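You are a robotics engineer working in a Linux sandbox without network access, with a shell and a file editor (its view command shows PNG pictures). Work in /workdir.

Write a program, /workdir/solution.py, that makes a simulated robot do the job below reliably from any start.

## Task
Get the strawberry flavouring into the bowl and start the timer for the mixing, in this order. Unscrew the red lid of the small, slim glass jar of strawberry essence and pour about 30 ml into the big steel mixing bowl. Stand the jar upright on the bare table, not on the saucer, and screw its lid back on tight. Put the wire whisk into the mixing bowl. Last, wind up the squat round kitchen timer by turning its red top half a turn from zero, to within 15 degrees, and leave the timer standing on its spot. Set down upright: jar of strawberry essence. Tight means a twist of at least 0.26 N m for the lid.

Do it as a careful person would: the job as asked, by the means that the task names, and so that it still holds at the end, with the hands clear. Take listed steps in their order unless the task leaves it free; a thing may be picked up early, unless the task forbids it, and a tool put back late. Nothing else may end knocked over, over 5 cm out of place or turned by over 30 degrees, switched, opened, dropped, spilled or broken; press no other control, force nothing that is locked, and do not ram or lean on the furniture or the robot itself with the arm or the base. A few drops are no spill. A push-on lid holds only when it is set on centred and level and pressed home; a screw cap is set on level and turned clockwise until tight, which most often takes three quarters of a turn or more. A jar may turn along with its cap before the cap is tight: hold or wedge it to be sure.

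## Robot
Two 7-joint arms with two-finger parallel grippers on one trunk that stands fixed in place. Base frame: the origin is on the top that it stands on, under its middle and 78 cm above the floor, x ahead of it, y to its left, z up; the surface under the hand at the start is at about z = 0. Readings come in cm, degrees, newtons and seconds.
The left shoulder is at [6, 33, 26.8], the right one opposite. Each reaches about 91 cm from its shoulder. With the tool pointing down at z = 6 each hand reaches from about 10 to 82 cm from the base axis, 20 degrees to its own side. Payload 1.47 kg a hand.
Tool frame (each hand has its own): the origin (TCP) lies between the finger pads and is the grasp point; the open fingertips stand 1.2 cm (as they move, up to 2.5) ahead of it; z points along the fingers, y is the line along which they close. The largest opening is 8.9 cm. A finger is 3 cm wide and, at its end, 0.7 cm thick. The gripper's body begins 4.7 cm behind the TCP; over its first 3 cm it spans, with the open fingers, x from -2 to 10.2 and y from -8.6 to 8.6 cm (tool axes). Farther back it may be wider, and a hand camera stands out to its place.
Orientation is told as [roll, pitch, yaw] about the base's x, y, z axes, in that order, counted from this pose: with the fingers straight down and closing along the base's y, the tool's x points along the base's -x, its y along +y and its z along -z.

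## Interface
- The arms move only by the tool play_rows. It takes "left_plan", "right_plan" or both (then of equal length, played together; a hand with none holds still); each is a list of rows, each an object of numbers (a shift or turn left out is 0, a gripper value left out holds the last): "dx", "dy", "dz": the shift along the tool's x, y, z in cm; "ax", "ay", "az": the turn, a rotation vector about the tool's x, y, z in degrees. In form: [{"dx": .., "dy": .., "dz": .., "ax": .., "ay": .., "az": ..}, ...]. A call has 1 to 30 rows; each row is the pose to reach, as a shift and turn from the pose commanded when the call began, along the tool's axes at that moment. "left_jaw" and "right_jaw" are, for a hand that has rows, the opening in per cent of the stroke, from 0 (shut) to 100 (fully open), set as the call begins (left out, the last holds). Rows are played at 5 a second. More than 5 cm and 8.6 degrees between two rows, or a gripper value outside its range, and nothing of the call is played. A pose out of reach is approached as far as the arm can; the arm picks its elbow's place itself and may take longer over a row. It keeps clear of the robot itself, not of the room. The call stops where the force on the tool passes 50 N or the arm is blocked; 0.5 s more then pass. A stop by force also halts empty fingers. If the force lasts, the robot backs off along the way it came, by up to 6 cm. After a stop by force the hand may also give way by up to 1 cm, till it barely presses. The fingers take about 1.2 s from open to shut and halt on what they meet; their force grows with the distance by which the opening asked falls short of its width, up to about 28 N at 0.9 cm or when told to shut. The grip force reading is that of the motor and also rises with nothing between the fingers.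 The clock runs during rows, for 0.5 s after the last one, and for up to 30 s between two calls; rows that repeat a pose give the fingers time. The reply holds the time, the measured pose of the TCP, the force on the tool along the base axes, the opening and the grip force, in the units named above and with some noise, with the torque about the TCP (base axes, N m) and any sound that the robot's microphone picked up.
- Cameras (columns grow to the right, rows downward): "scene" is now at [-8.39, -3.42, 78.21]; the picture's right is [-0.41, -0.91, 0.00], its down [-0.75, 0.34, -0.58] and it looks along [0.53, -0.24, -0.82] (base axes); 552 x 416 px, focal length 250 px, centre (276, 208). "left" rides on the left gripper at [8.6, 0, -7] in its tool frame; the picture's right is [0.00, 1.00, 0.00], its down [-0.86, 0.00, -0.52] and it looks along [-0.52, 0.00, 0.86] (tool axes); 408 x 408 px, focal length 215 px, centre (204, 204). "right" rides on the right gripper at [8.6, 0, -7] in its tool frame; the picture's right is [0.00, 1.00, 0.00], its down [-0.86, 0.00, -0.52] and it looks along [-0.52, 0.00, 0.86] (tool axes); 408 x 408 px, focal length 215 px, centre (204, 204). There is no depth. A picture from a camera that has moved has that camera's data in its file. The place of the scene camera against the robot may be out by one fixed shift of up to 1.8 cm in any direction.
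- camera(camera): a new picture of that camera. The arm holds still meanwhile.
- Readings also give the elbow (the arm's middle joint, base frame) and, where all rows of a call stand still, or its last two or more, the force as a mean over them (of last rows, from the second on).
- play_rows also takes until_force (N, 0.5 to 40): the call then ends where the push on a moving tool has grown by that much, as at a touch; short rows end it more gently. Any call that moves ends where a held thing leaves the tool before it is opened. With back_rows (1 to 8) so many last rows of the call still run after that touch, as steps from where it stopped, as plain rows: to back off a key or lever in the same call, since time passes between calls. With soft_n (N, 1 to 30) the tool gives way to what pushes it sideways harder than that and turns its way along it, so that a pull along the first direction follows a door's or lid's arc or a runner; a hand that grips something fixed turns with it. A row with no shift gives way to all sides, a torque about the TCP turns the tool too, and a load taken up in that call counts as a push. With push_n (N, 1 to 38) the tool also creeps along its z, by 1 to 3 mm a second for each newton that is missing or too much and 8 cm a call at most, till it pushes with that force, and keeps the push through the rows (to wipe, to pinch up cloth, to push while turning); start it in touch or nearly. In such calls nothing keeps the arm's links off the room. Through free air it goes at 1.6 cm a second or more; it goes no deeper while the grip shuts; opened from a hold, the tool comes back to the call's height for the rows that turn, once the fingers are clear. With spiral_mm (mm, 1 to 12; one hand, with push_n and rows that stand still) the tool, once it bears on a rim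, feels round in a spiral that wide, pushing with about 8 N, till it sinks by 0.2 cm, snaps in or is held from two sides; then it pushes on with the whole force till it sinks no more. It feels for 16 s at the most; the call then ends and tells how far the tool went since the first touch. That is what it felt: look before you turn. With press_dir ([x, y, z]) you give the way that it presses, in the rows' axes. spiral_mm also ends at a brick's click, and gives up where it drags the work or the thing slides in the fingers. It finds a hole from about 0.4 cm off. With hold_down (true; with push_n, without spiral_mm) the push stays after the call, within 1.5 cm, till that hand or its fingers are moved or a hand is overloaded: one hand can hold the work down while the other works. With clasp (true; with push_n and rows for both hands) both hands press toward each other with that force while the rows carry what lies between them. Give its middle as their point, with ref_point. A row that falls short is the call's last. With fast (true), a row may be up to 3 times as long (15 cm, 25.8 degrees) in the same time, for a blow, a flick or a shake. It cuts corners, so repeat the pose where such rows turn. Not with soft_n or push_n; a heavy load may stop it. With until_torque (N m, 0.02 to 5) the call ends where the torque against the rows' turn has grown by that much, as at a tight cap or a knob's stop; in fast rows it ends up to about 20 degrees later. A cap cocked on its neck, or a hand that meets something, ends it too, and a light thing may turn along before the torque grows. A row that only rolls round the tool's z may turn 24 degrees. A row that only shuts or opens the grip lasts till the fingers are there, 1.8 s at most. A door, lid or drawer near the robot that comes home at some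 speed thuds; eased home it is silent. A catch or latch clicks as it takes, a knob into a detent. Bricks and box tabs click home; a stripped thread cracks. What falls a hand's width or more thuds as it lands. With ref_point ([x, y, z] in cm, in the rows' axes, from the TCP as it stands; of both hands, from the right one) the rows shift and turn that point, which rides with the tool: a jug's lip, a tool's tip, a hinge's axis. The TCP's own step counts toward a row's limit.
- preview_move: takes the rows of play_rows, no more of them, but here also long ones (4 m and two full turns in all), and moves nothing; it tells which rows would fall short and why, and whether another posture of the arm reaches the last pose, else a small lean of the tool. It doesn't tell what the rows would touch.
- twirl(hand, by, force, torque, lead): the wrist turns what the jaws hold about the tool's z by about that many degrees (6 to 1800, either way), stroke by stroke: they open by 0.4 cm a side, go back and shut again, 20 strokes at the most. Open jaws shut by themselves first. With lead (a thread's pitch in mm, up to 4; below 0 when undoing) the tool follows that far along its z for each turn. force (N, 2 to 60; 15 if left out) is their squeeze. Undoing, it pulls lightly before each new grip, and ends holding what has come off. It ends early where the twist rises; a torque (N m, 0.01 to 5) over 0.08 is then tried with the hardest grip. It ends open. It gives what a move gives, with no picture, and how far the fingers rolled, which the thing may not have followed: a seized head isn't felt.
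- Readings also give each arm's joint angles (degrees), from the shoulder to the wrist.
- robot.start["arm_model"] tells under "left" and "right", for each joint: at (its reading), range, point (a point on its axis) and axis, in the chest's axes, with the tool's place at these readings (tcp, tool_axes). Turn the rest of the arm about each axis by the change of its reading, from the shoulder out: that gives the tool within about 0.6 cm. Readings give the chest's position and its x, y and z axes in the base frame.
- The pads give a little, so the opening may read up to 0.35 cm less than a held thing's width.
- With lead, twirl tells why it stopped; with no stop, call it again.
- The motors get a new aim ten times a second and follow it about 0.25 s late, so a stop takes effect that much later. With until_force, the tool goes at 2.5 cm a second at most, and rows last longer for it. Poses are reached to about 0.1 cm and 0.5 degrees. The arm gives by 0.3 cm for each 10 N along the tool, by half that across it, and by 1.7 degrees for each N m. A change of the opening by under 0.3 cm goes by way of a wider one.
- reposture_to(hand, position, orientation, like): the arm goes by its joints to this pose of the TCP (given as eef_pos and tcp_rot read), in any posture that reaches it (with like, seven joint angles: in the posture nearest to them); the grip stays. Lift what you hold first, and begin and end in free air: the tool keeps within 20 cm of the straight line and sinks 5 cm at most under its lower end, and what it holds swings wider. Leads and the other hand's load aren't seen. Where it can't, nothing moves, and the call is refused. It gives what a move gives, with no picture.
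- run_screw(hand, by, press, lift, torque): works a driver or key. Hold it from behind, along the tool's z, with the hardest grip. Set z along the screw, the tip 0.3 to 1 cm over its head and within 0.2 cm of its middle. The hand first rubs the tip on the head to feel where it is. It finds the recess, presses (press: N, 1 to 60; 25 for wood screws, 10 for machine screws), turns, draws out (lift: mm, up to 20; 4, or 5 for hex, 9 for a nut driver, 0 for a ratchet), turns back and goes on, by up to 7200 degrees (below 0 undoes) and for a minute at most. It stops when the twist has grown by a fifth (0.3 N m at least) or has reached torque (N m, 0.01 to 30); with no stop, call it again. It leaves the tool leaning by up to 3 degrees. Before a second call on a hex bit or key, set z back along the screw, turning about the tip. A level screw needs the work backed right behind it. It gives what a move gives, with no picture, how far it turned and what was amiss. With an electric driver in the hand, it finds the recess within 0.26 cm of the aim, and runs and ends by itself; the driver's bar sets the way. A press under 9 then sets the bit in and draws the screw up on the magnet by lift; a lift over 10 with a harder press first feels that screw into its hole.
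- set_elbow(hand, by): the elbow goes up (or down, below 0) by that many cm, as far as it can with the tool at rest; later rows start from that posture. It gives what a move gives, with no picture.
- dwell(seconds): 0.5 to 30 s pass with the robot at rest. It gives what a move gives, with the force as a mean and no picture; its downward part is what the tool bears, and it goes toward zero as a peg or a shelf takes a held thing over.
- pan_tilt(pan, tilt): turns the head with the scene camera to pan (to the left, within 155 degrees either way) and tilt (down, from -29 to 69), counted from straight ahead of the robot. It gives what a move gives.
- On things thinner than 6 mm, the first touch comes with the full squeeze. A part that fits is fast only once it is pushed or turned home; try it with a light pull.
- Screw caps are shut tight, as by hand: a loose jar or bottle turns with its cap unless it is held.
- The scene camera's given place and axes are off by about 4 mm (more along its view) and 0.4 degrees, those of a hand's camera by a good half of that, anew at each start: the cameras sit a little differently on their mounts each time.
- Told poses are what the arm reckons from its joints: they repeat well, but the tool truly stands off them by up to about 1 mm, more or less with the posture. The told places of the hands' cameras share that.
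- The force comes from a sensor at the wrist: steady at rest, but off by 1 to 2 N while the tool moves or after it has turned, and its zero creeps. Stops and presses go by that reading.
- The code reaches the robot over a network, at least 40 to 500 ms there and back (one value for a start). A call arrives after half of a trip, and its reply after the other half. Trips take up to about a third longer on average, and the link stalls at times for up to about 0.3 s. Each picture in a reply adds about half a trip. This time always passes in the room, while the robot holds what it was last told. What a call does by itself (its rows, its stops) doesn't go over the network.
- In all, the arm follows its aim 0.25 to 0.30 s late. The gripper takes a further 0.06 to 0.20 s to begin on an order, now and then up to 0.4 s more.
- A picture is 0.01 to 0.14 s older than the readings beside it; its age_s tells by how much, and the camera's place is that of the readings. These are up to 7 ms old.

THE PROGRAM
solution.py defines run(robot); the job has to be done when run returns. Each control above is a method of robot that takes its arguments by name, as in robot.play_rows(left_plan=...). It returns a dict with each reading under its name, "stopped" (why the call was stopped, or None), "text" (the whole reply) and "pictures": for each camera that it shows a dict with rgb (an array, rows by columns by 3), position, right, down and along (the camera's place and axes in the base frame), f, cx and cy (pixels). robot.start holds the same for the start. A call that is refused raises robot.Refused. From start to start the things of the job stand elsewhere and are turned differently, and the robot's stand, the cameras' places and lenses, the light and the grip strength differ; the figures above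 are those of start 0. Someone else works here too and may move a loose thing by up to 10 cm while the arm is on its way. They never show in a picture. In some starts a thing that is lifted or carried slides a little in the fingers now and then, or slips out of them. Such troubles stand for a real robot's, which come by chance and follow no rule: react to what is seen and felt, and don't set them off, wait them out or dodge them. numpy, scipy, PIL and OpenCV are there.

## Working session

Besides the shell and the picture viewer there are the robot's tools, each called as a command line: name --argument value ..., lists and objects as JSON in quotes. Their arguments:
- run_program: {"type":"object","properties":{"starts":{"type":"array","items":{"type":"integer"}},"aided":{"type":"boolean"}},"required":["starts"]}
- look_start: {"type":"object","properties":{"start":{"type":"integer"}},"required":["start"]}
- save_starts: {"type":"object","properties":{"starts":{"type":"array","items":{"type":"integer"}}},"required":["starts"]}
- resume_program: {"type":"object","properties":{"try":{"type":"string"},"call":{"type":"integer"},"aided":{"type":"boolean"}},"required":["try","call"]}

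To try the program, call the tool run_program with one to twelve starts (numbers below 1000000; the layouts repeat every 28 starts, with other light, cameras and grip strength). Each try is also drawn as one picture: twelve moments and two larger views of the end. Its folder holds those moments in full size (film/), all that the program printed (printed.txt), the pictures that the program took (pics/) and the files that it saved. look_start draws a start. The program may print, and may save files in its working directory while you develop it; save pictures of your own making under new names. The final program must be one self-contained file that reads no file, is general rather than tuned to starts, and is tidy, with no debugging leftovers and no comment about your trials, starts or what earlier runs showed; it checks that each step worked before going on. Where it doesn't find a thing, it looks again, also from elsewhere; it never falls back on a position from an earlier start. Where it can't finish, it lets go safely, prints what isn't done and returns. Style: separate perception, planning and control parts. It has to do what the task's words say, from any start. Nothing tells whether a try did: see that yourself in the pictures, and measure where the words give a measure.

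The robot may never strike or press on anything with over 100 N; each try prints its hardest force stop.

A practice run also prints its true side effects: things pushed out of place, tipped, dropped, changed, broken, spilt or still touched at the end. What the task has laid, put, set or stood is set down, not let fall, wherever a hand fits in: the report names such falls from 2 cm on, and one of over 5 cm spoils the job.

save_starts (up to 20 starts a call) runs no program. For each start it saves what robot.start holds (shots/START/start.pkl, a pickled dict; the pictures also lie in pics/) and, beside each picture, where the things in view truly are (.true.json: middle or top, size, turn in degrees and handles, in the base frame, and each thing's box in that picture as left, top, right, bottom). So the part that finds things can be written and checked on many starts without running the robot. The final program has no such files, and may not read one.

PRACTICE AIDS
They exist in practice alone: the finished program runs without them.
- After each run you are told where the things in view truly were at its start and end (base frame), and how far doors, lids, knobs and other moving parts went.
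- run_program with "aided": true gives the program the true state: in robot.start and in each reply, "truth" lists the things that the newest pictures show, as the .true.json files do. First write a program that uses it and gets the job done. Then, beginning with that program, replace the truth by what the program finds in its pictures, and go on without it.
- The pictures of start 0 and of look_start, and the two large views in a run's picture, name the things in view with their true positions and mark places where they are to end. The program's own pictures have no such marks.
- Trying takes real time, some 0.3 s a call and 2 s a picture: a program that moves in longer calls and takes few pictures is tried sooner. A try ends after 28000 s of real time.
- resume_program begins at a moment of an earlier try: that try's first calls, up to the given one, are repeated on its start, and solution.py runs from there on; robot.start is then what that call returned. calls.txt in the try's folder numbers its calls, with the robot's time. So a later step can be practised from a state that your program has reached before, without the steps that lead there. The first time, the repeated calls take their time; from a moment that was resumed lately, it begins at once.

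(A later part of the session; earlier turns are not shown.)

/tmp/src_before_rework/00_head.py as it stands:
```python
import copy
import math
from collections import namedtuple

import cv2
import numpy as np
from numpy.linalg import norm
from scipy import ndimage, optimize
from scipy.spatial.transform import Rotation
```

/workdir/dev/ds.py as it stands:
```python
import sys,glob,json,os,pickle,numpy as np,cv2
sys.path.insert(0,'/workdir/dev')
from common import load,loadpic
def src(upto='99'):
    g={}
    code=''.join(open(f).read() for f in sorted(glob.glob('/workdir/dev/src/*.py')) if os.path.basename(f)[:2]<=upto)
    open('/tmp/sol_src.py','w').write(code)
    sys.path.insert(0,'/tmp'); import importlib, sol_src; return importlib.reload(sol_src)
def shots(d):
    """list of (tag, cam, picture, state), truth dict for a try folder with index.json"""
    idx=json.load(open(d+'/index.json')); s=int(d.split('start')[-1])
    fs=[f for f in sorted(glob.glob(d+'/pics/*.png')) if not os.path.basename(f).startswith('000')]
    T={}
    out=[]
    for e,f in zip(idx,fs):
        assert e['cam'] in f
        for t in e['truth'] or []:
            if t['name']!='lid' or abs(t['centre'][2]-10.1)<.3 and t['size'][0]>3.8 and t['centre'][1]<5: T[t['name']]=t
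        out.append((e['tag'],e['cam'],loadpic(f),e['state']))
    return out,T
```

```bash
        if seen is not None and gap(seen, top + turn(yaw * UP) @ bias) < 0.5:
            if not arm.attempt(Pose(top + height * UP, downward(yaw)), step=0.5, rest=2, until_force=6):
                return True
        arm.hover()
        return False

    def locate_bowl(self, *arms):
        """Finds the bowl anew from these hands and the head, and tells how far it is from its last place."""
        before = self.table.bowl
        views = [self.rig.look(camera) for camera in [arm.hand for arm in arms] + ["scene"]]
        if not (self.table.spot("bowl", views) or self.table.spot("bowl", views, anywhere=True) or self.search("bowl")):
            raise Trouble("the bowl is not to be seen")
        return gap(before, self.table.bowl)

    # ------------------------------------------------ holding the jar

    def find_hold(self):
        self.hold = plan_hold(self.table, self.holder.linkage, self.turner.linkage)
        if self.hold is None:
            raise Trouble("no bare spot with room to hold the jar")

    def move_jar(self):
        """Takes the jar by its lid to a bare spot where it can be held from the side."""
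        table = self.table
        for arm in (self.turner, self.holder):
            roll = plan_lid_roll(table, "jar", arm.linkage, parked_balls(arm.other.linkage))
            if roll and gap(table.jar, arm.linkage.shoulder) > 21:
                break
        else:
            raise Trouble("no room to take the jar by its lid")
        arm.other.park()
        reached = self.close_in(arm, "jar", roll, roll.last, LID_GRIP - 0.2, LID_OPENING + 1)
        table.refresh([arm.look(), self.rig.look("scene")], "saucer", "timer", "bowl")
        if not reached:
            return False
        self.find_hold()
        carried = arm.grip(2 * LID_RADIUS)
        if carried:
            way = carrying_way(table.jar, self.hold.spot, table.posts("jar")) + (CAPPED_HEIGHT + LID_GRIP) * UP
            arm.move(*[Pose(place, arm.aim.R) for place in way], step=1.2, rest=1)
            carried = arm.feel_down(arm.aim.p[2] - CAPPED_HEIGHT + 0.2) and arm.holds(2 * LID_RADIUS)
            table.put("jar", self.hold.spot)
        arm.set_fingers(LID_OPENING + 1)
        arm.hover()
        return carried

    def hold_jar(self):
        """Takes the shut jar by its body."""
        arm, (spot, bearing, posture) = self.holder, self.hold
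        back = holding_pose(spot, bearing, HOLD_BACK)
        self.turner.park()
        arm.fly(shifted(back, HOVER_HEIGHT * UP), posture, JAR_OPENING)
        for height in (9.0, 0.0):
            stopped = arm.attempt(shifted(back, height * UP), rest=1, until_force=None if height else 8)
            seen = self.sight(arm, "jar")
            if stopped or seen is None or gap(seen, spot) > 1.2:
                break
        else:
            if self.clasp_jar(spot):
                return True
        self.release_jar()
        if seen is not None:
            self.table.put("jar", seen)
        return False

    def clasp_jar(self, place):
        stopped = self.holder.attempt(holding_pose(place, self.hold.bearing), step=0.5, rest=2, until_force=8)
        return not stopped and self.holder.grip(2 * JAR_RADIUS)

    def back_off(self):
        """Opens the holding hand and draws it back from the jar."""
        arm, back = self.holder, holding_pose(self.hold.spot, self.hold.bearing, HOLD_BACK)
        arm.set_fingers(JAR_OPENING)
        arm.move(Pose(at(back.p, arm.aim.p[2]), back.R), step=1.0)
        return back

    def release_jar(self):
        self.holder.move(shifted(self.back_off(), HOVER_HEIGHT * UP))

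    def sight_mouth(self):
        mouth = find_neck(self.holder.look(), self.neck, self.hold.spot)
        if mouth is None:
            raise Trouble("the open jar does not stand before the hand")
        self.table.put("jar", mouth)
        return mouth

    def regrip_jar(self):
        """Lets the open jar stand by itself and takes it anew, so that it is upright and at its height."""
        self.holder.move(self.back_off(), step=1.0, rest=2, until_force=8)
        self.hold = self.hold._replace(spot=at(self.sight_mouth(), 0.0))
        if not self.clasp_jar(self.hold.spot):
            raise Trouble("the open jar could not be taken again")
        self.sight_mouth()

    def lower_jar(self):
        """Takes the held jar to its spot and sinks until it stands, however far it may have slid."""
        arm, pose = self.holder, holding_pose(self.hold.spot, self.hold.bearing)
        arm.move(shifted(pose, JAR_LIFT * UP), shifted(pose, 6 * UP), step=2, angle=4, rest=2)
        if not arm.feel_down(7.0):
            raise Trouble("the jar did not meet the table")
        note("stood", arm.pose.p - pose.p)  # DEV

    # ------------------------------------------------ the lid

    def lid_is_on(self):
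        """Whether the holding hand sees the lid down over the neck. Fingers on it hide its top and foot alike."""
        view = self.holder.look()
        foot, top = (lid_share(view, self.table.jar, JAR_HEIGHT + dz) for dz in (-0.6, 0.25))
        note("lid on", foot, top)  # DEV
        return top > 0.1 and foot > 0.5 * top

    def plan_turning(self):
        self.roll = plan_lid_roll(self.table, "jar", self.turner.linkage, self.holder.balls())
        if self.roll is None:
            raise Trouble("no room to turn the lid")
        return self.roll

    def reach_lid(self):
        roll = self.plan_turning()
        return self.close_in(self.turner, "jar", roll, roll.last, LID_GRIP, LID_OPENING)

    def regrip_lid(self, point, yaw):
        arm = self.turner
        arm.set_fingers(LID_OPENING)
        arm.swivel(yaw, point)
        if not arm.grip(2 * LID_RADIUS):
            raise Trouble(f"the fingers shut to {arm.opening:.1f} cm instead of on the lid")

    def unscrew(self):
        """Turns the lid stroke by stroke, until a light pull finds it free, and lifts it off."""
        arm, (first, last, _), point = self.turner, self.roll, self.table.jar + LID_GRIP * UP
        for turned in np.arange(first - last, 900, first - last):
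            self.regrip_lid(point, last)
            stroke = rolling(point, last, first, 5, THREAD_PITCH)
            if arm.play(stroke + stroke[-1:] * 2):
                raise Trouble("the lid would not turn")
            point, slack = stroke[-1].p, arm.force[2]
            if turned > 180:
                arm.move(shifted(stroke[-1], 0.4 * UP), step=0.15, rest=3)
                note("pull", float(turned), float(arm.force[2] - slack))  # DEV
                if arm.force[2] > slack - 2.5 and not arm.attempt(shifted(stroke[-1], 2 * UP), step=0.3, until_force=8):
                    arm.move(shifted(stroke[-1], LID_LIFT * UP), step=1.0)
                    return
                arm.move(stroke[-1])
        raise Trouble("the lid does not come off")

    def lay_lid(self):
        arm = self.turner
        pose = plan_lid_spot(self.table, arm.linkage, arm.aim, arm.joints, self.holder.balls())
        if pose is None:
            raise Trouble("no bare spot for the lid")
        arm.move(Pose(at(pose.p, arm.aim.p[2]), pose.R), shifted(pose, 2 * UP), step=1.5, rest=1)
        arm.feel_down(2.5)
        arm.set_fingers(LID_OPENING + 1)
        self.table.put("lid", pose.p)

    def take_lid_off(self):
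        """Unscrews the lid and lays it on the table. One that has fallen is looked for when it is needed."""
        self.insist("jar", self.reach_lid)
        with contextlib.suppress(Slipped):
            self.unscrew()
            self.lay_lid()
        self.turner.hover()
        return not self.lid_is_on()

    def take_lid(self):
        """Picks the lid from the table, with the hand turned as nearly as it can be as it will be over the jar."""
        arm, goal = self.turner, self.plan_turning()
        if self.table.lid is None:
            raise Lost("the lid has fallen")
        roll = plan_lid_roll(self.table, "lid", arm.linkage, self.holder.balls())
        if roll is None:
            raise Trouble("no room to pick up the lid")
        if not self.close_in(arm, "lid", roll, np.clip(goal.first, roll.last, roll.first), LID_GRIP, LID_OPENING + 1):
            return False
        if arm.grip(2 * LID_RADIUS):
            self.table.lid = None
            return True
        arm.let_go()
        return False

    def seat_lid(self):
        """Carries the lid to the jar and feels it down over the neck."""
        arm, seat = self.turner, self.table.jar + (LOOSE_LID + LID_GRIP) * UP
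        yaw = np.clip(arm.yaw, self.roll.last, self.roll.first)
        arm.move(Pose(at(arm.aim.p, seat[2] + LID_LIFT), arm.aim.R), step=1.5)
        arm.carry(seat + LID_LIFT * UP, yaw)
        for width in (0.4, 0.7, 1.0):
            arm.move(Pose(seat + 2.6 * UP, downward(yaw)), step=1.0, rest=2)
            arm.feel_down(3.2, 4.0)
            note("seat", arm.pose.p - seat)  # DEV
            if arm.pose.p[2] > seat[2] + 0.3:
                arm.feel_round(width)
                note("spiral", arm.pose.p - seat)  # DEV
            if self.lid_is_on() or arm.pose.p[2] < seat[2] + 0.3:
                arm.set_fingers(LID_OPENING + 1)
                return
        arm.move(Pose(seat + LID_LIFT * UP, downward(yaw)))
        self.lay_lid()

    def set_lid_on(self):
        self.insist("lid", self.take_lid)
        with contextlib.suppress(Slipped):
            self.seat_lid()
        self.turner.hover()
        return self.lid_is_on()

    def tighten(self, point):
        """Turns the snug lid on in small steps, and tells the greatest twist that it took."""
        arm, twist = self.turner, 0.0
        self.regrip_lid(point, self.roll.first)
        slack = arm.twist
        for pose in rolling(point, self.roll.first, self.roll.last, 3):
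            if twist < TIGHT:
                arm.move(pose, rest=1)
                twist = max(twist, arm.twist - slack)
        note("tight", float(twist))  # DEV
        return twist

    def screw(self):
        """Screws the loose lid on, and tells whether it got tight. One that binds early is cocked."""
        arm, (first, last, _), turned = self.turner, self.roll, 0.0
        while turned < 720:
            point = self.table.jar + UP * (LID_GRIP + LOOSE_LID - THREAD_PITCH * turned / 360)
            self.regrip_lid(point, first)
            bound = arm.play(rolling(point - 0.12 * UP, first, last, 4, THREAD_PITCH), until_torque=SNUG)
            turned += max(first - arm.yaw, 20.0)
            note("screw", float(turned), bool(bound))  # DEV
            if bound and turned < 120:
                return False
            if bound and self.tighten(point) > TIGHT_ENOUGH:
                return True
        return False

    def screw_lid_on(self):
        if not self.set_lid_on():
            return False
        self.insist("jar", self.reach_lid)
        tight = self.screw()
        self.turner.set_fingers(LID_OPENING)
        self.turner.hover()
        if not tight:
            self.insist("jar", self.take_lid_off)
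        return tight

    # ------------------------------------------------ the essence

    def open_jar(self):
        self.insist("jar", lambda: self.move_jar() and self.hold_jar())
        self.insist("jar", self.take_lid_off)
        self.neck = neck_patterns(self.holder.look(), at(self.table.jar, JAR_HEIGHT)[None])[0]

    def lift_jar(self):
        """Lifts the open jar, and tells whether its body is still in the fingers."""
        arm, raised = self.holder, shifted(holding_pose(self.hold.spot, self.hold.bearing), JAR_LIFT * UP)
        with contextlib.suppress(Slipped):
            if not arm.attempt(raised, step=1.0, rest=1) and arm.holds(2 * JAR_RADIUS):
                return True
            arm.feel_down(JAR_LIFT + 1)
        self.regrip_jar()
        return False

    def tip_jar(self):
        """Pours, once the bowl is seen under the jar, and tells whether the essence is seen in the bowl."""
        arm, bowl = self.holder, self.table.bowl
        bearing = plan_pour(self.table, arm.linkage, arm.aim, arm.joints, self.turner.balls())
        if bearing is None:
            raise Trouble("the bowl is out of reach for pouring")
        arm.move(*pouring_poses(bowl, bearing, [0]), step=2, angle=4, rest=3)
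        if self.locate_bowl(arm, self.turner) > 2.0:
            return False
        note("puddle before", puddle_share(self.rig.look("right"), self.table.bowl))  # DEV
        tilts = [*range(5, 70, 5), *np.linspace(70, POUR_TILT, 16)]
        stopped = arm.play(pouring_poses(bowl, bearing, tilts))
        if not stopped:
            self.rig.call("dwell", seconds=5.0)
        arm.move(*pouring_poses(bowl, bearing, (70, 50, 25, 0) if not stopped else [0]), step=2, angle=6, rest=10)
        share = puddle_share(self.rig.look(self.turner.hand), self.table.bowl)
        note("puddle", share)  # DEV
        return not stopped and share > 0.2

    def pour(self):
        self.turner.fly(watching_pose(self.turner.linkage, self.table.bowl))
        self.locate_bowl(self.turner)
        self.insist("jar", self.lift_jar)
        try:
            if not any(self.tip_jar() for _ in range(3)):
                raise Trouble("no essence is seen in the bowl")
        except Slipped as slip:
            raise Trouble("the open jar fell out of the hand") from slip

    def stand_jar(self):
        table = self.table
        table.refresh([self.rig.look(camera) for camera in (self.turner.hand, "scene")], "timer")
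        if holding_room(self.hold.spot, self.hold.bearing, table.posts("jar")) < 0.3:
            self.find_hold()
        with contextlib.suppress(Slipped):
            self.lower_jar()
        self.regrip_jar()

    def close_jar(self):
        self.insist("lid", self.screw_lid_on)
        self.turner.park()
        self.release_jar()
        if self.sight(self.holder, "jar") is None and not self.search("jar"):
            raise Trouble("the shut jar is not seen standing")

    # ------------------------------------------------ the whisk

    def take_whisk(self):
        """Grips the whisk's handle and gives the plan for it, or None."""
        table = self.table
        plan = plan_whisk(table, self.linkages)
        if plan is None:
            raise Trouble("neither hand can take the whisk to the bowl")
        note("whisk plan", plan.hand, plan.dip, float(plan.bearing))  # DEV
        arm, planned = self.arms[plan.hand], whisk_grasp(table.whisk, plan.dip)
        arm.other.park()
        arm.fly(Pose(at(planned.p, HOVER_HEIGHT), planned.R), plan.posture)
        for height in (11.0, 6.0):
            if not table.spot("whisk", [arm.look()]):
                raise Lost("the whisk is not where it was")
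            grasp = whisk_grasp(table.whisk, plan.dip)
            if gap(planned.p, grasp.p) > 3.0 or norm(rotvec(planned.R.T @ grasp.R)) > 15:
                return None
            arm.move(Pose(at(grasp.p, height), grasp.R), rest=1, opening=FULL_OPENING if height > 6 else WHISK_OPENING)
        if not arm.attempt(grasp, step=0.5, rest=1, until_force=6) and arm.grip(2 * HANDLE_RADIUS):
            return plan
        arm.set_fingers(WHISK_OPENING)
        arm.hover()
        return None

    def carry_whisk(self):
        """Takes the whisk from the table and leaves it in the bowl, its handle on the rim."""
        table, plan = self.table, self.take_whisk()
        if plan is None:
            return False
        arm = self.arms[plan.hand]
        route = whisk_route(table.whisk, plan.dip, table.bowl, plan.bearing)
        arm.move(route[0], step=1.0)
        arm.move(*route[1:3], step=2.0, angle=4, rest=3)
        self.locate_bowl(arm)
        route = whisk_route(table.whisk, plan.dip, table.bowl, plan.bearing)
        with contextlib.suppress(Slipped):
            arm.move(*route[2:4], shifted(route[4], 3 * UP), step=1.5, angle=4, rest=1)
            touched = arm.feel_down(4.5, 2.0)
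            note("whisk down", touched, arm.pose.p - route[4].p)  # DEV
        arm.set_fingers(3.6)
        arm.move(shifted(arm.aim, -7 * arm.aim.R[:, 2]), step=1.0)
        arm.move(shifted(arm.aim, 6 * UP), opening=FULL_OPENING, rest=2)
        table.whisk = whisk_in_bowl(table.bowl, plan.bearing)
        seen = fit_whisk(arm.look(), table.whisk[0], WHISK_SLOPE)
        if seen is not None and gap(seen[0], table.bowl) < BOWL_RADIUS + 4:
            table.whisk = seen[0], tilted(seen[1], WHISK_SLOPE)
            return True
        return not self.search("whisk")

    def place_whisk(self):
        self.insist("whisk", self.carry_whisk)

    # ------------------------------------------------ the timer

    def reach_timer(self):
        plan = plan_timer(self.table, self.linkages)
        if plan is None:
            raise Trouble("no room to take the timer")
        arm, roll = self.arms[plan[0]], plan[1]
        arm.other.park()
        return (arm, roll) if self.close_in(arm, "timer", roll, roll.first, TIMER_GRIP, TIMER_OPENING) else None

    def wind_timer(self):
        """Turns the top clockwise in as few strokes as there is room for, counting by the hand's measured roll."""
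        arm, (first, last, _) = self.insist("timer", self.reach_timer)
        point, left = self.table.timer + TIMER_GRIP * UP, WINDING
        while left > 4:
            arm.swivel(first, point)
            if not arm.grip(2 * TIMER_RADIUS):
                raise Trouble(f"the fingers shut to {arm.opening:.1f} cm instead of on the timer")
            start = arm.yaw
            arm.press(WINDING_PUSH)
            stroke = rolling(arm.aim.p, first, start - left / math.ceil((left - 1) / (first - last)), 7.5)
            arm.play(stroke + stroke[-1:] * 2)
            arm.move(Pose(point, arm.aim.R))
            if start - arm.yaw < 2 or not arm.holds(2 * TIMER_RADIUS):
                raise Trouble("the timer's top does not turn")
            left -= start - arm.yaw
            note("wound", float(WINDING - left))  # DEV
            arm.set_fingers(TIMER_OPENING)
        arm.hover()
        seen = self.sight(arm, "timer")
        arm.rise()
        if seen is None or gap(seen, point) > 3.0:
            raise Trouble("the timer is not seen standing on its spot")


def run(robot):
    job = Job(robot)
    steps = [("find the things", job.survey), ("unscrew the lid", job.open_jar), ("pour the essence", job.pour),
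             ("stand the jar", job.stand_jar), ("screw the lid on", job.close_jar),
             ("put the whisk into the bowl", job.place_whisk), ("wind the timer", job.wind_timer)]
    for done, (_, step) in enumerate(steps):
        try:
            note("STEP", _)  # DEV
            step()
        except Trouble as trouble:
            note("TROUBLE", trouble)  # DEV
            job.give_up()
            print(f"Stopped: {trouble}. Not done: " + "; ".join(name for name, _ in steps[done:]) + ".")
            return
EOF
cat > /tmp/e3.py <<'EOF'
import sys; sys.path.insert(0,'/workdir/dev')
from ed import sub, cut
sub('00_head.py','import copy\n','import contextlib\nimport copy\n')
sub('50_plan.py','CARRY_HEIGHT, WHISK_SLOPE = 24.0, 33.0\n','JAR_LIFT, LID_LIFT = 17.5, 4.5\nCARRY_HEIGHT, WHISK_SLOPE = 24.0, 33.0\n')
sub('60_arm.py','''    def rise(self):
        """Goes up to the travelling height, drawing in where the reach asks for it."""
        if self.aim.p[2] < TRAVEL_HEIGHT - 2:
            clear = Pose(at(self.aim.p, max(self.aim.p[2], HOVER_HEIGHT)), self.aim.R)
            self.move(clear, doorway(self.linkage, clear), step=4.0)
''','''    def hover(self):
        """Goes straight up, clear of the things."""
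        if self.aim.p[2] < HOVER_HEIGHT - 0.5:
            self.move(Pose(at(self.aim.p, HOVER_HEIGHT), self.aim.R))

    def rise(self):
        """Goes up to the travelling height, drawing in where the reach asks for it."""
        self.hover()
        if self.aim.p[2] < TRAVEL_HEIGHT - 2:
            self.move(doorway(self.linkage, self.aim), step=4.0)
''')
EOF
python /tmp/e3.py; ./build.sh dev; python -m pyflakes ../solution.py 2>&1 | head
```

```text
1660 solution.py
python3.13: No module named pyflakes
```

```bash
cd /workdir; ls; ls dev dev/src; wc -l dev/src/*.py; cat dev/build.sh; cat dev/t_plan.py
```

```text
__pycache__
dev
pics
runs
shots
solution.py
start0
dev:
base.py
build.sh
c1.py
c2.py
common.py
crop.py
ds.py
ed.py
kin.py
last.sh
mont.py
pics.py
slides.py
src
t_find.py
t_hull.py
t_lv.py
t_lv2.py
t_plan.py
t_tab.py
t_wh.py
t_wh2.py
v1.py
v2.py
wrap.py
x1.py
x2.py
x3.py
x4.py
x5.py
x6.py
x7.py

dev/src:
00_head.py
01_dev.py
05_things.py
10_geometry.py
20_body.py
30_view.py
40_table.py
50_plan.py
60_arm.py
70_job.py
   12 dev/src/00_head.py
    7 dev/src/01_dev.py
   15 dev/src/05_things.py
   97 dev/src/10_geometry.py
  139 dev/src/20_body.py
  309 dev/src/30_view.py
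   74 dev/src/40_table.py
  248 dev/src/50_plan.py
  197 dev/src/60_arm.py
  522 dev/src/70_job.py
 1620 total
#!/bin/bash
# build.sh dev | final
cd /workdir
if [ "$1" = final ]; then cat dev/src/*.py | grep -v '# DEV$' > solution.py; else cat dev/src/*.py dev/wrap.py > solution.py; fi
python -m py_compile solution.py && wc -l solution.py
import sys,time; sys.path.insert(0,'/workdir/dev')
from ds import *
S=src('59'); np.set_printoptions(precision=1,suppress=True,linewidth=220)
def truth_table(s):
    st,th=load(s); T={}
    for c in ['scene','left','right']:
        for t in json.load(open(f'/workdir/shots/{s}/pics/000_{c}.true.json'))['things']:
            if t['name']!='lid': T[t['name']]=t
    tb=S.Table(); c=lambda n:np.array(T[n]['centre'])
    tb.saucer=S.at(c('jar of strawberry essence'),2); tb.stand_jar(tb.saucer); tb.bowl=S.at(c('steel mixing bowl'),12.5); tb.timer=S.at(c('dial'),5.9)
    wc=c('whisk'); tb.lay_whisk(S.at(wc-[8,.2,0],1.4),0)
    sv=wc+[-13.8,15.2,0]; tip=wc+[-33,3,0]
    tb.clutter=np.array([S.post(sv,11.5,6)]+[S.post(p,r,6) for p,r in zip(np.linspace(sv,tip,12),np.linspace(6,2.5,12))]+[S.post(wc+[12,-7,0],5,6),S.post(tb.jar+[10,-15,0],8,6)])
    return st,tb,np.array([S.post(wc+[15.5,5.8,0],3.8,27.7)])
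if __name__=='__main__':
  for s in map(int,sys.argv[1:]):
    st,tb,bottle=truth_table(s); L={h:S.Linkage(st,h) for h in S.HANDS}; t0=time.time(); S.LOG.clear()
    h=S.plan_hold(tb,L['left'],L['right']); t1=time.time()
    if h is None: print(s,'NO HOLD'); continue
    out=[s,'jar',tb.jar[:2],'tm',tb.timer[:2],'bowl',tb.bowl[:2],'S',h.spot[:2],h.bearing,'room %.1f'%S.holding_room(h.spot,h.bearing,tb.obstacles('jar')),'carry',S.carrying_height(tb.jar,h.spot,tb.posts('jar'))]
    tb.stand_jar(h.spot); pose=S.holding_pose(h.spot,h.bearing); q=L['left'].solve(pose,h.posture); lb=L['left'].balls(q,4.3)
    roll=S.plan_roll(L['right'],S.at(h.spot,11.3),5.2,tb.obstacles('jar'),np.vstack([lb,S.trunk_balls()]),[90,75,65,55,45,35]); out+=['roll %.0f %.0f'%roll[:2]]
    up=S.shifted(pose,16*S.UP); qu=L['left'].solve(up,q); b=S.plan_pour(tb,L['left'],up,qu,S.trunk_balls()); out+=['pour',b]
    if b is not None:
        tr=L['left'].follow(S.between(up,S.pouring_poses(tb.bowl,b,(0,35,70,87)),6,15),qu); bodies=np.vstack([L['left'].balls(x,4.3) for x in [q,qu]+tr[::2]])
        out+=['bottle %.1f'%S.post_gap(bodies,bottle),tr[-1][4:].round()]
        st_=S.Pose(S.at(h.spot,15.5),S.downward(roll.first)); r=S.plan_rest(tb,L['right'],st_,L['right'].solve(st_,roll.posture),bodies); out+=['rest',r and r.p[:2]]
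    t2=time.time(); w=S.plan_whisk(tb,L); t3=time.time(); out+=['whisk',w and (w.hand,w.dip,round(w.bearing)),S.LOG[-1][12:]]
    if w: tb.whisk=S.whisk_in_bowl(tb.bowl,w.bearing)
    t=S.plan_timer(tb,L); out+=['timer',t and (t[0],round(t[1].first),round(t[1].first-t[1].last)),S.LOG[-1].split()[-1],np.diff([t0,t1,t2,t3,time.time()]).round()]
    print(*out,flush=True)
```

```bash
cd /workdir/dev/src; cat 00_head.py 01_dev.py 05_things.py 10_geometry.py 20_body.py
```

```text
import contextlib
import copy
import math
from collections import namedtuple
from functools import partial

import cv2
import numpy as np
from numpy.linalg import norm
from scipy import ndimage, optimize
from scipy.spatial.transform import Rotation

LOG = []  # DEV
def note(*a):  # DEV
    with np.printoptions(precision=2, suppress=True, linewidth=250):  # DEV
        line = ' '.join('%.2f' % x if isinstance(x, float) else str(x) for x in a)  # DEV
    LOG.append(line)  # DEV
    if LOGFILE: print('  .', line, file=LOGFILE[0], flush=True)  # DEV
LOGFILE = []  # DEV
# ---------------------------------------------------------------- the things (cm, degrees, N m)

JAR_RADIUS, JAR_HEIGHT, MOUTH_RADIUS = 2.15, 10.0, 1.6
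LID_RADIUS, LID_HEIGHT, CAPPED_HEIGHT = 1.95, 1.8, 10.4
LID_RINGS = ((0.0, 1.75), (-0.2, 1.95), (-1.8, 1.95))     # (height from the top, radius)
THREAD_PITCH, LOOSE_LID = 0.3, 0.25                       # a loose lid sits this much higher than a tight one
SAUCER_RADIUS, SAUCER_FLOOR, SAUCER_RIM = 7.5, 0.6, 2.0
BOWL_RADIUS, BOWL_HEIGHT, BOWL_FLOOR = 12.9, 12.5, 0.7
TIMER_RADIUS, TIMER_HEIGHT = 3.1, 5.9
TIMER_RINGS = ((0.0, 2.0), (-0.4, 2.75), (-1.0, 3.1))
WHISK_HANDLE, HANDLE_RADIUS, HANDLE_HEIGHT = 11.2, 1.1, 1.4
WHISK_TIP, HEAD_RADIUS = 22.4, 2.75                       # the tip is counted from the handle's middle
WHISK_PITCH = 4.5                                         # lying on the table, its head is the higher end
CLUTTER_HEIGHT = 6.0

# ---------------------------------------------------------------- geometry

UP = np.array([0.0, 0.0, 1.0])
FINGERS_DOWN = np.diag([-1.0, 1.0, -1.0])
Pose = namedtuple("Pose", "p R")


class Trouble(Exception):
    """A step did not work out; the message says what was seen or felt."""


class Lost(Trouble):
    """A thing is not at its last place, and has to be looked for."""


class Slipped(Lost):
    """A thing has left the fingers that held it."""


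def turn(rotvec):
    return Rotation.from_rotvec(np.asarray(rotvec, float), degrees=True).as_matrix()


def rotvec(R):
    return Rotation.from_matrix(R).as_rotvec(degrees=True)


def wrap(angle):
    return (angle + 180.0) % 360.0 - 180.0


def heading(angle):
    """Level unit vector(s) at this azimuth."""
    a = np.radians(angle)
    return np.stack([np.cos(a), np.sin(a), np.zeros_like(a)], -1)


def tilted(bearing, dip):
    """The unit vector along a bearing that dips below the level."""
    return heading(bearing) * math.cos(math.radians(dip)) - UP * math.sin(math.radians(dip))


def azimuth(v):
    return math.degrees(math.atan2(v[1], v[0]))


def at(place, z):
    return np.array([place[0], place[1], z], float)


def gap(a, b):
    """Distance of two places, seen from above."""
    return math.hypot(a[0] - b[0], a[1] - b[1])


def downward(yaw):
    """Fingers down; the hand's camera stands out toward the azimuth yaw + 180."""
    return turn(UP * yaw) @ FINGERS_DOWN


def sideways(bearing, dip):
    """Fingers along the bearing and dipping below the level, camera on top."""
    return turn(heading(bearing + 90) * (dip - 90)) @ downward(bearing + 180)


def lathe(place, rings):
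    """Points on level circles, given as (height, radius), round an upright axis."""
    return np.vstack([at(place, z) + heading(np.arange(0, 360, 5.0)) * radius for z, radius in rings])


def shifted(pose, by):
    return Pose(pose.p + by, pose.R)


def between(start, waypoints, step, angle):
    """Poses through the waypoints, at most step cm and angle degrees apart."""
    poses = []
    for end in waypoints:
        swing = rotvec(start.R.T @ end.R)
        n = max(1, math.ceil(max(norm(end.p - start.p) / step, norm(swing) / angle)))
        poses += [Pose(start.p + (end.p - start.p) * i / n, start.R @ turn(swing * i / n))
                  for i in range(1, n + 1)]
        start = end
    return poses


def rolling(point, first, last, step, lead=0.0):
    """Poses of a hand that points down and rolls from yaw to yaw, rising by lead cm for each left turn."""
    yaws = np.linspace(first, last, 1 + max(1, math.ceil(abs(last - first) / step)))[1:]
    return [Pose(point + UP * lead * (yaw - first) / 360, downward(yaw)) for yaw in yaws]


def pose_in(reading, hand):
    R = Rotation.from_euler("xyz", reading[hand + "_tcp_rot"], degrees=True).as_matrix()
    return Pose(np.array(reading[hand + "_eef_pos"], float), R @ FINGERS_DOWN)


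# ---------------------------------------------------------------- the robot's body

HANDS = ("left", "right")
FULL_OPENING = 8.88
JOINT_MARGIN = np.array([8, 8, 8, 2, 8, 8, 8])


def finger_reach(opening):
    """How far the fingertips stand ahead of the TCP."""
    return float(np.interp(opening, [2.2, 4.4, 6.2, FULL_OPENING], [2.5, 2.38, 2.05, 1.2]))


def hand_balls(opening):
    """The hand as balls (x, y, z, radius) in the tool frame."""
    tip, half = finger_reach(opening), opening / 2
    balls = [(8.85, 0, -7.5, 1.8), (6, 0, -9, 1.3), (0, 0, -7, 2.6)]
    for s in (-1, 1):
        balls += [(x, s * (half + 0.45), tip - z, 0.8) for x in (-0.8, 0.8) for z in (0.7, 2, 3.3)]
        balls += [(0, s * (half + 1.3), tip - 4.7, 1.5), (0, s * (half + 2.6), -4.6, 1.6),
                  (0, s * 3.2, -7, 2.6), (0, s * 1.5, -10, 3.7)]
    balls += [(0, 0, -z, 4.3) for z in range(13, 27, 3)]
    return np.array(balls, float)


def placed(balls, pose):
    return np.column_stack([balls[:, :3] @ pose.R.T + pose.p, balls[:, 3]])


def rod(a, b, radius):
    n = 2 + int(norm(np.subtract(b, a)) / (0.6 * radius))
    return np.column_stack([np.linspace(a, b, n), np.full(n, radius)])


def ball_gap(a, b):
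    return (norm(a[:, None, :3] - b[None, :, :3], axis=-1) - a[:, None, 3] - b[None, :, 3]).min()


def post(place, radius, height):
    """An upright cylinder that stands on the table."""
    return [place[0], place[1], radius, height]


def post_gap(balls, posts):
    aside = norm(balls[:, None, :2] - posts[:, :2], axis=-1) - posts[:, 2]
    above = balls[:, None, 2] - posts[:, 3]
    outside = np.hypot(np.maximum(aside, 0), np.maximum(above, 0)) + np.minimum(np.maximum(aside, above), 0)
    return (outside - balls[:, 3:]).min(initial=99.0)


class Linkage:
    """Forward and inverse kinematics of one arm."""

    def __init__(self, start, hand):
        model, chest = start["arm_model"][hand], np.array(start["chest position"], float)
        self.told = np.array(model["at"], float)
        self.low, self.high = np.array(model["range"], float).T
        self.points = np.array(model["point"], float) + chest
        self.axes = np.array(model["axis"], float)
        self.axes /= norm(self.axes, axis=1)[:, None]
        self.skews = [np.cross(np.eye(3), axis) for axis in self.axes]
        u, _, v = np.linalg.svd(np.array(model["tool_axes"], float).T)
        self.tool = Pose(np.array(model["tcp"], float) + chest, u @ v)
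        self.shoulder = self.points[0]
        self.sense = -np.sign(self.axes[6] @ self.tool.R[:, 2])

    def yaw(self, pose, q):
        """The yaw of a hand that points down, counted on with the last joint so that it does not wrap."""
        near = azimuth(pose.p - self.shoulder) + 180 + self.sense * q[6]
        return near + wrap(azimuth(pose.R[:, 1]) - 90 - near)

    def forward(self, q):
        """The tool's pose, and a point and the axis of each joint."""
        R, t, points, axes = np.eye(3), np.zeros(3), np.empty((7, 3)), np.empty((7, 3))
        for i, (a, k) in enumerate(zip(np.radians(q - self.told), self.skews)):
            points[i], axes[i] = R @ self.points[i] + t, R @ self.axes[i]
            R = R + R @ k @ (math.sin(a) * np.eye(3) + (1 - math.cos(a)) * k)
            t = points[i] - R @ self.points[i]
        return Pose(R @ self.tool.p + t, R @ self.tool.R), points, axes

    def solve(self, pose, q, easy=False):
        """Joint angles near q for a pose, or None; with easy, the elbow is drawn upward."""
        q = np.array(q, float)
        for k in range(45):
            tool, points, axes = self.forward(q)
            error = np.r_[pose.p - tool.p, 20 * np.radians(rotvec(pose.R @ tool.R.T))]
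            size, easing = norm(error), easy and k < 15
            if size < 0.05 and not easing:
                return q
            J = np.vstack([np.cross(axes, tool.p - points).T, 20 * axes.T])
            inverse = J.T @ np.linalg.inv(J @ J.T + np.eye(6))
            step = np.degrees(inverse @ error) * min(1.0, 10 / max(size, 1e-9))
            if easing:
                step -= (np.eye(7) - inverse @ J)[:, 2] * 0.6 * q[2]
            q = np.clip(q + step, self.low + JOINT_MARGIN, self.high - JOINT_MARGIN)
        return None

    def follow(self, poses, q):
        """Joint angles along a path, or None where the arm cannot keep to it."""
        track = []
        for pose in poses:
            onward = self.solve(pose, q)
            if onward is None or np.abs(onward - q).max() > 50:
                return None
            track.append(q := onward)
        return track

    def postures(self, pose):
        """Elbow-up postures for a pose, those with the most play in the wrist first."""
        reach = pose.p - 25 * pose.R[:, 2] - self.shoulder
        swing = azimuth(reach) * self.axes[0, 2]
        across = np.cross(heading(azimuth(reach)), pose.R[:, 2])[2] * self.axes[0, 2]
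        found = []
        for roll in (-120, 0, 120):
            q = self.solve(pose, [swing, 0, 0, 120, 90 * across, 65, roll], easy=True)
            sound = q is not None and abs(q[2]) < 45 and q[5] > 10 and abs(q[0] - swing) < 60
            if sound and all(np.abs(q - other).max() > 30 for other in found):
                found.append(q)
        return sorted(found, key=lambda q: abs(q[4]) + abs(q[6]))

    def balls(self, q, opening):
        """The arm, from its shoulder out, as balls in the base frame."""
        tool, points, axes = self.forward(q)
        shoulder, upper, elbow, wrist = points[1:5]
        forearm = wrist + axes[4] * ((elbow - wrist) @ axes[4])
        back, halfway = tool.p - 25 * tool.R[:, 2], 0.45 * (upper - shoulder)
        hump, knee = shoulder + 7 * axes[1], elbow - 7 * axes[3]
        return np.vstack([
            placed(hand_balls(opening), tool), rod(back, wrist, 4.6),
            rod(back - 3 * axes[5], wrist - 5 * axes[5], 4.2), rod(wrist, forearm, 5.0),
            rod(forearm, knee, 5.2), rod(knee, elbow, 5.2), rod(upper, shoulder + halfway, 5.4),
            rod(hump + halfway, hump, 5.0), rod(hump, shoulder, 5.6), rod(shoulder, at(shoulder, 2), 5.6)])


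def trunk_balls():
    """The stand of the head: foot, clamp and pole."""
    return np.vstack([rod([0, 0, 0], [0, 0, 2], 5.5), rod([1, 0, 10], [-8, 0, 10], 3.3),
                      rod([-5, 0, 12], [-11, 0, 70], 2.8)])
```

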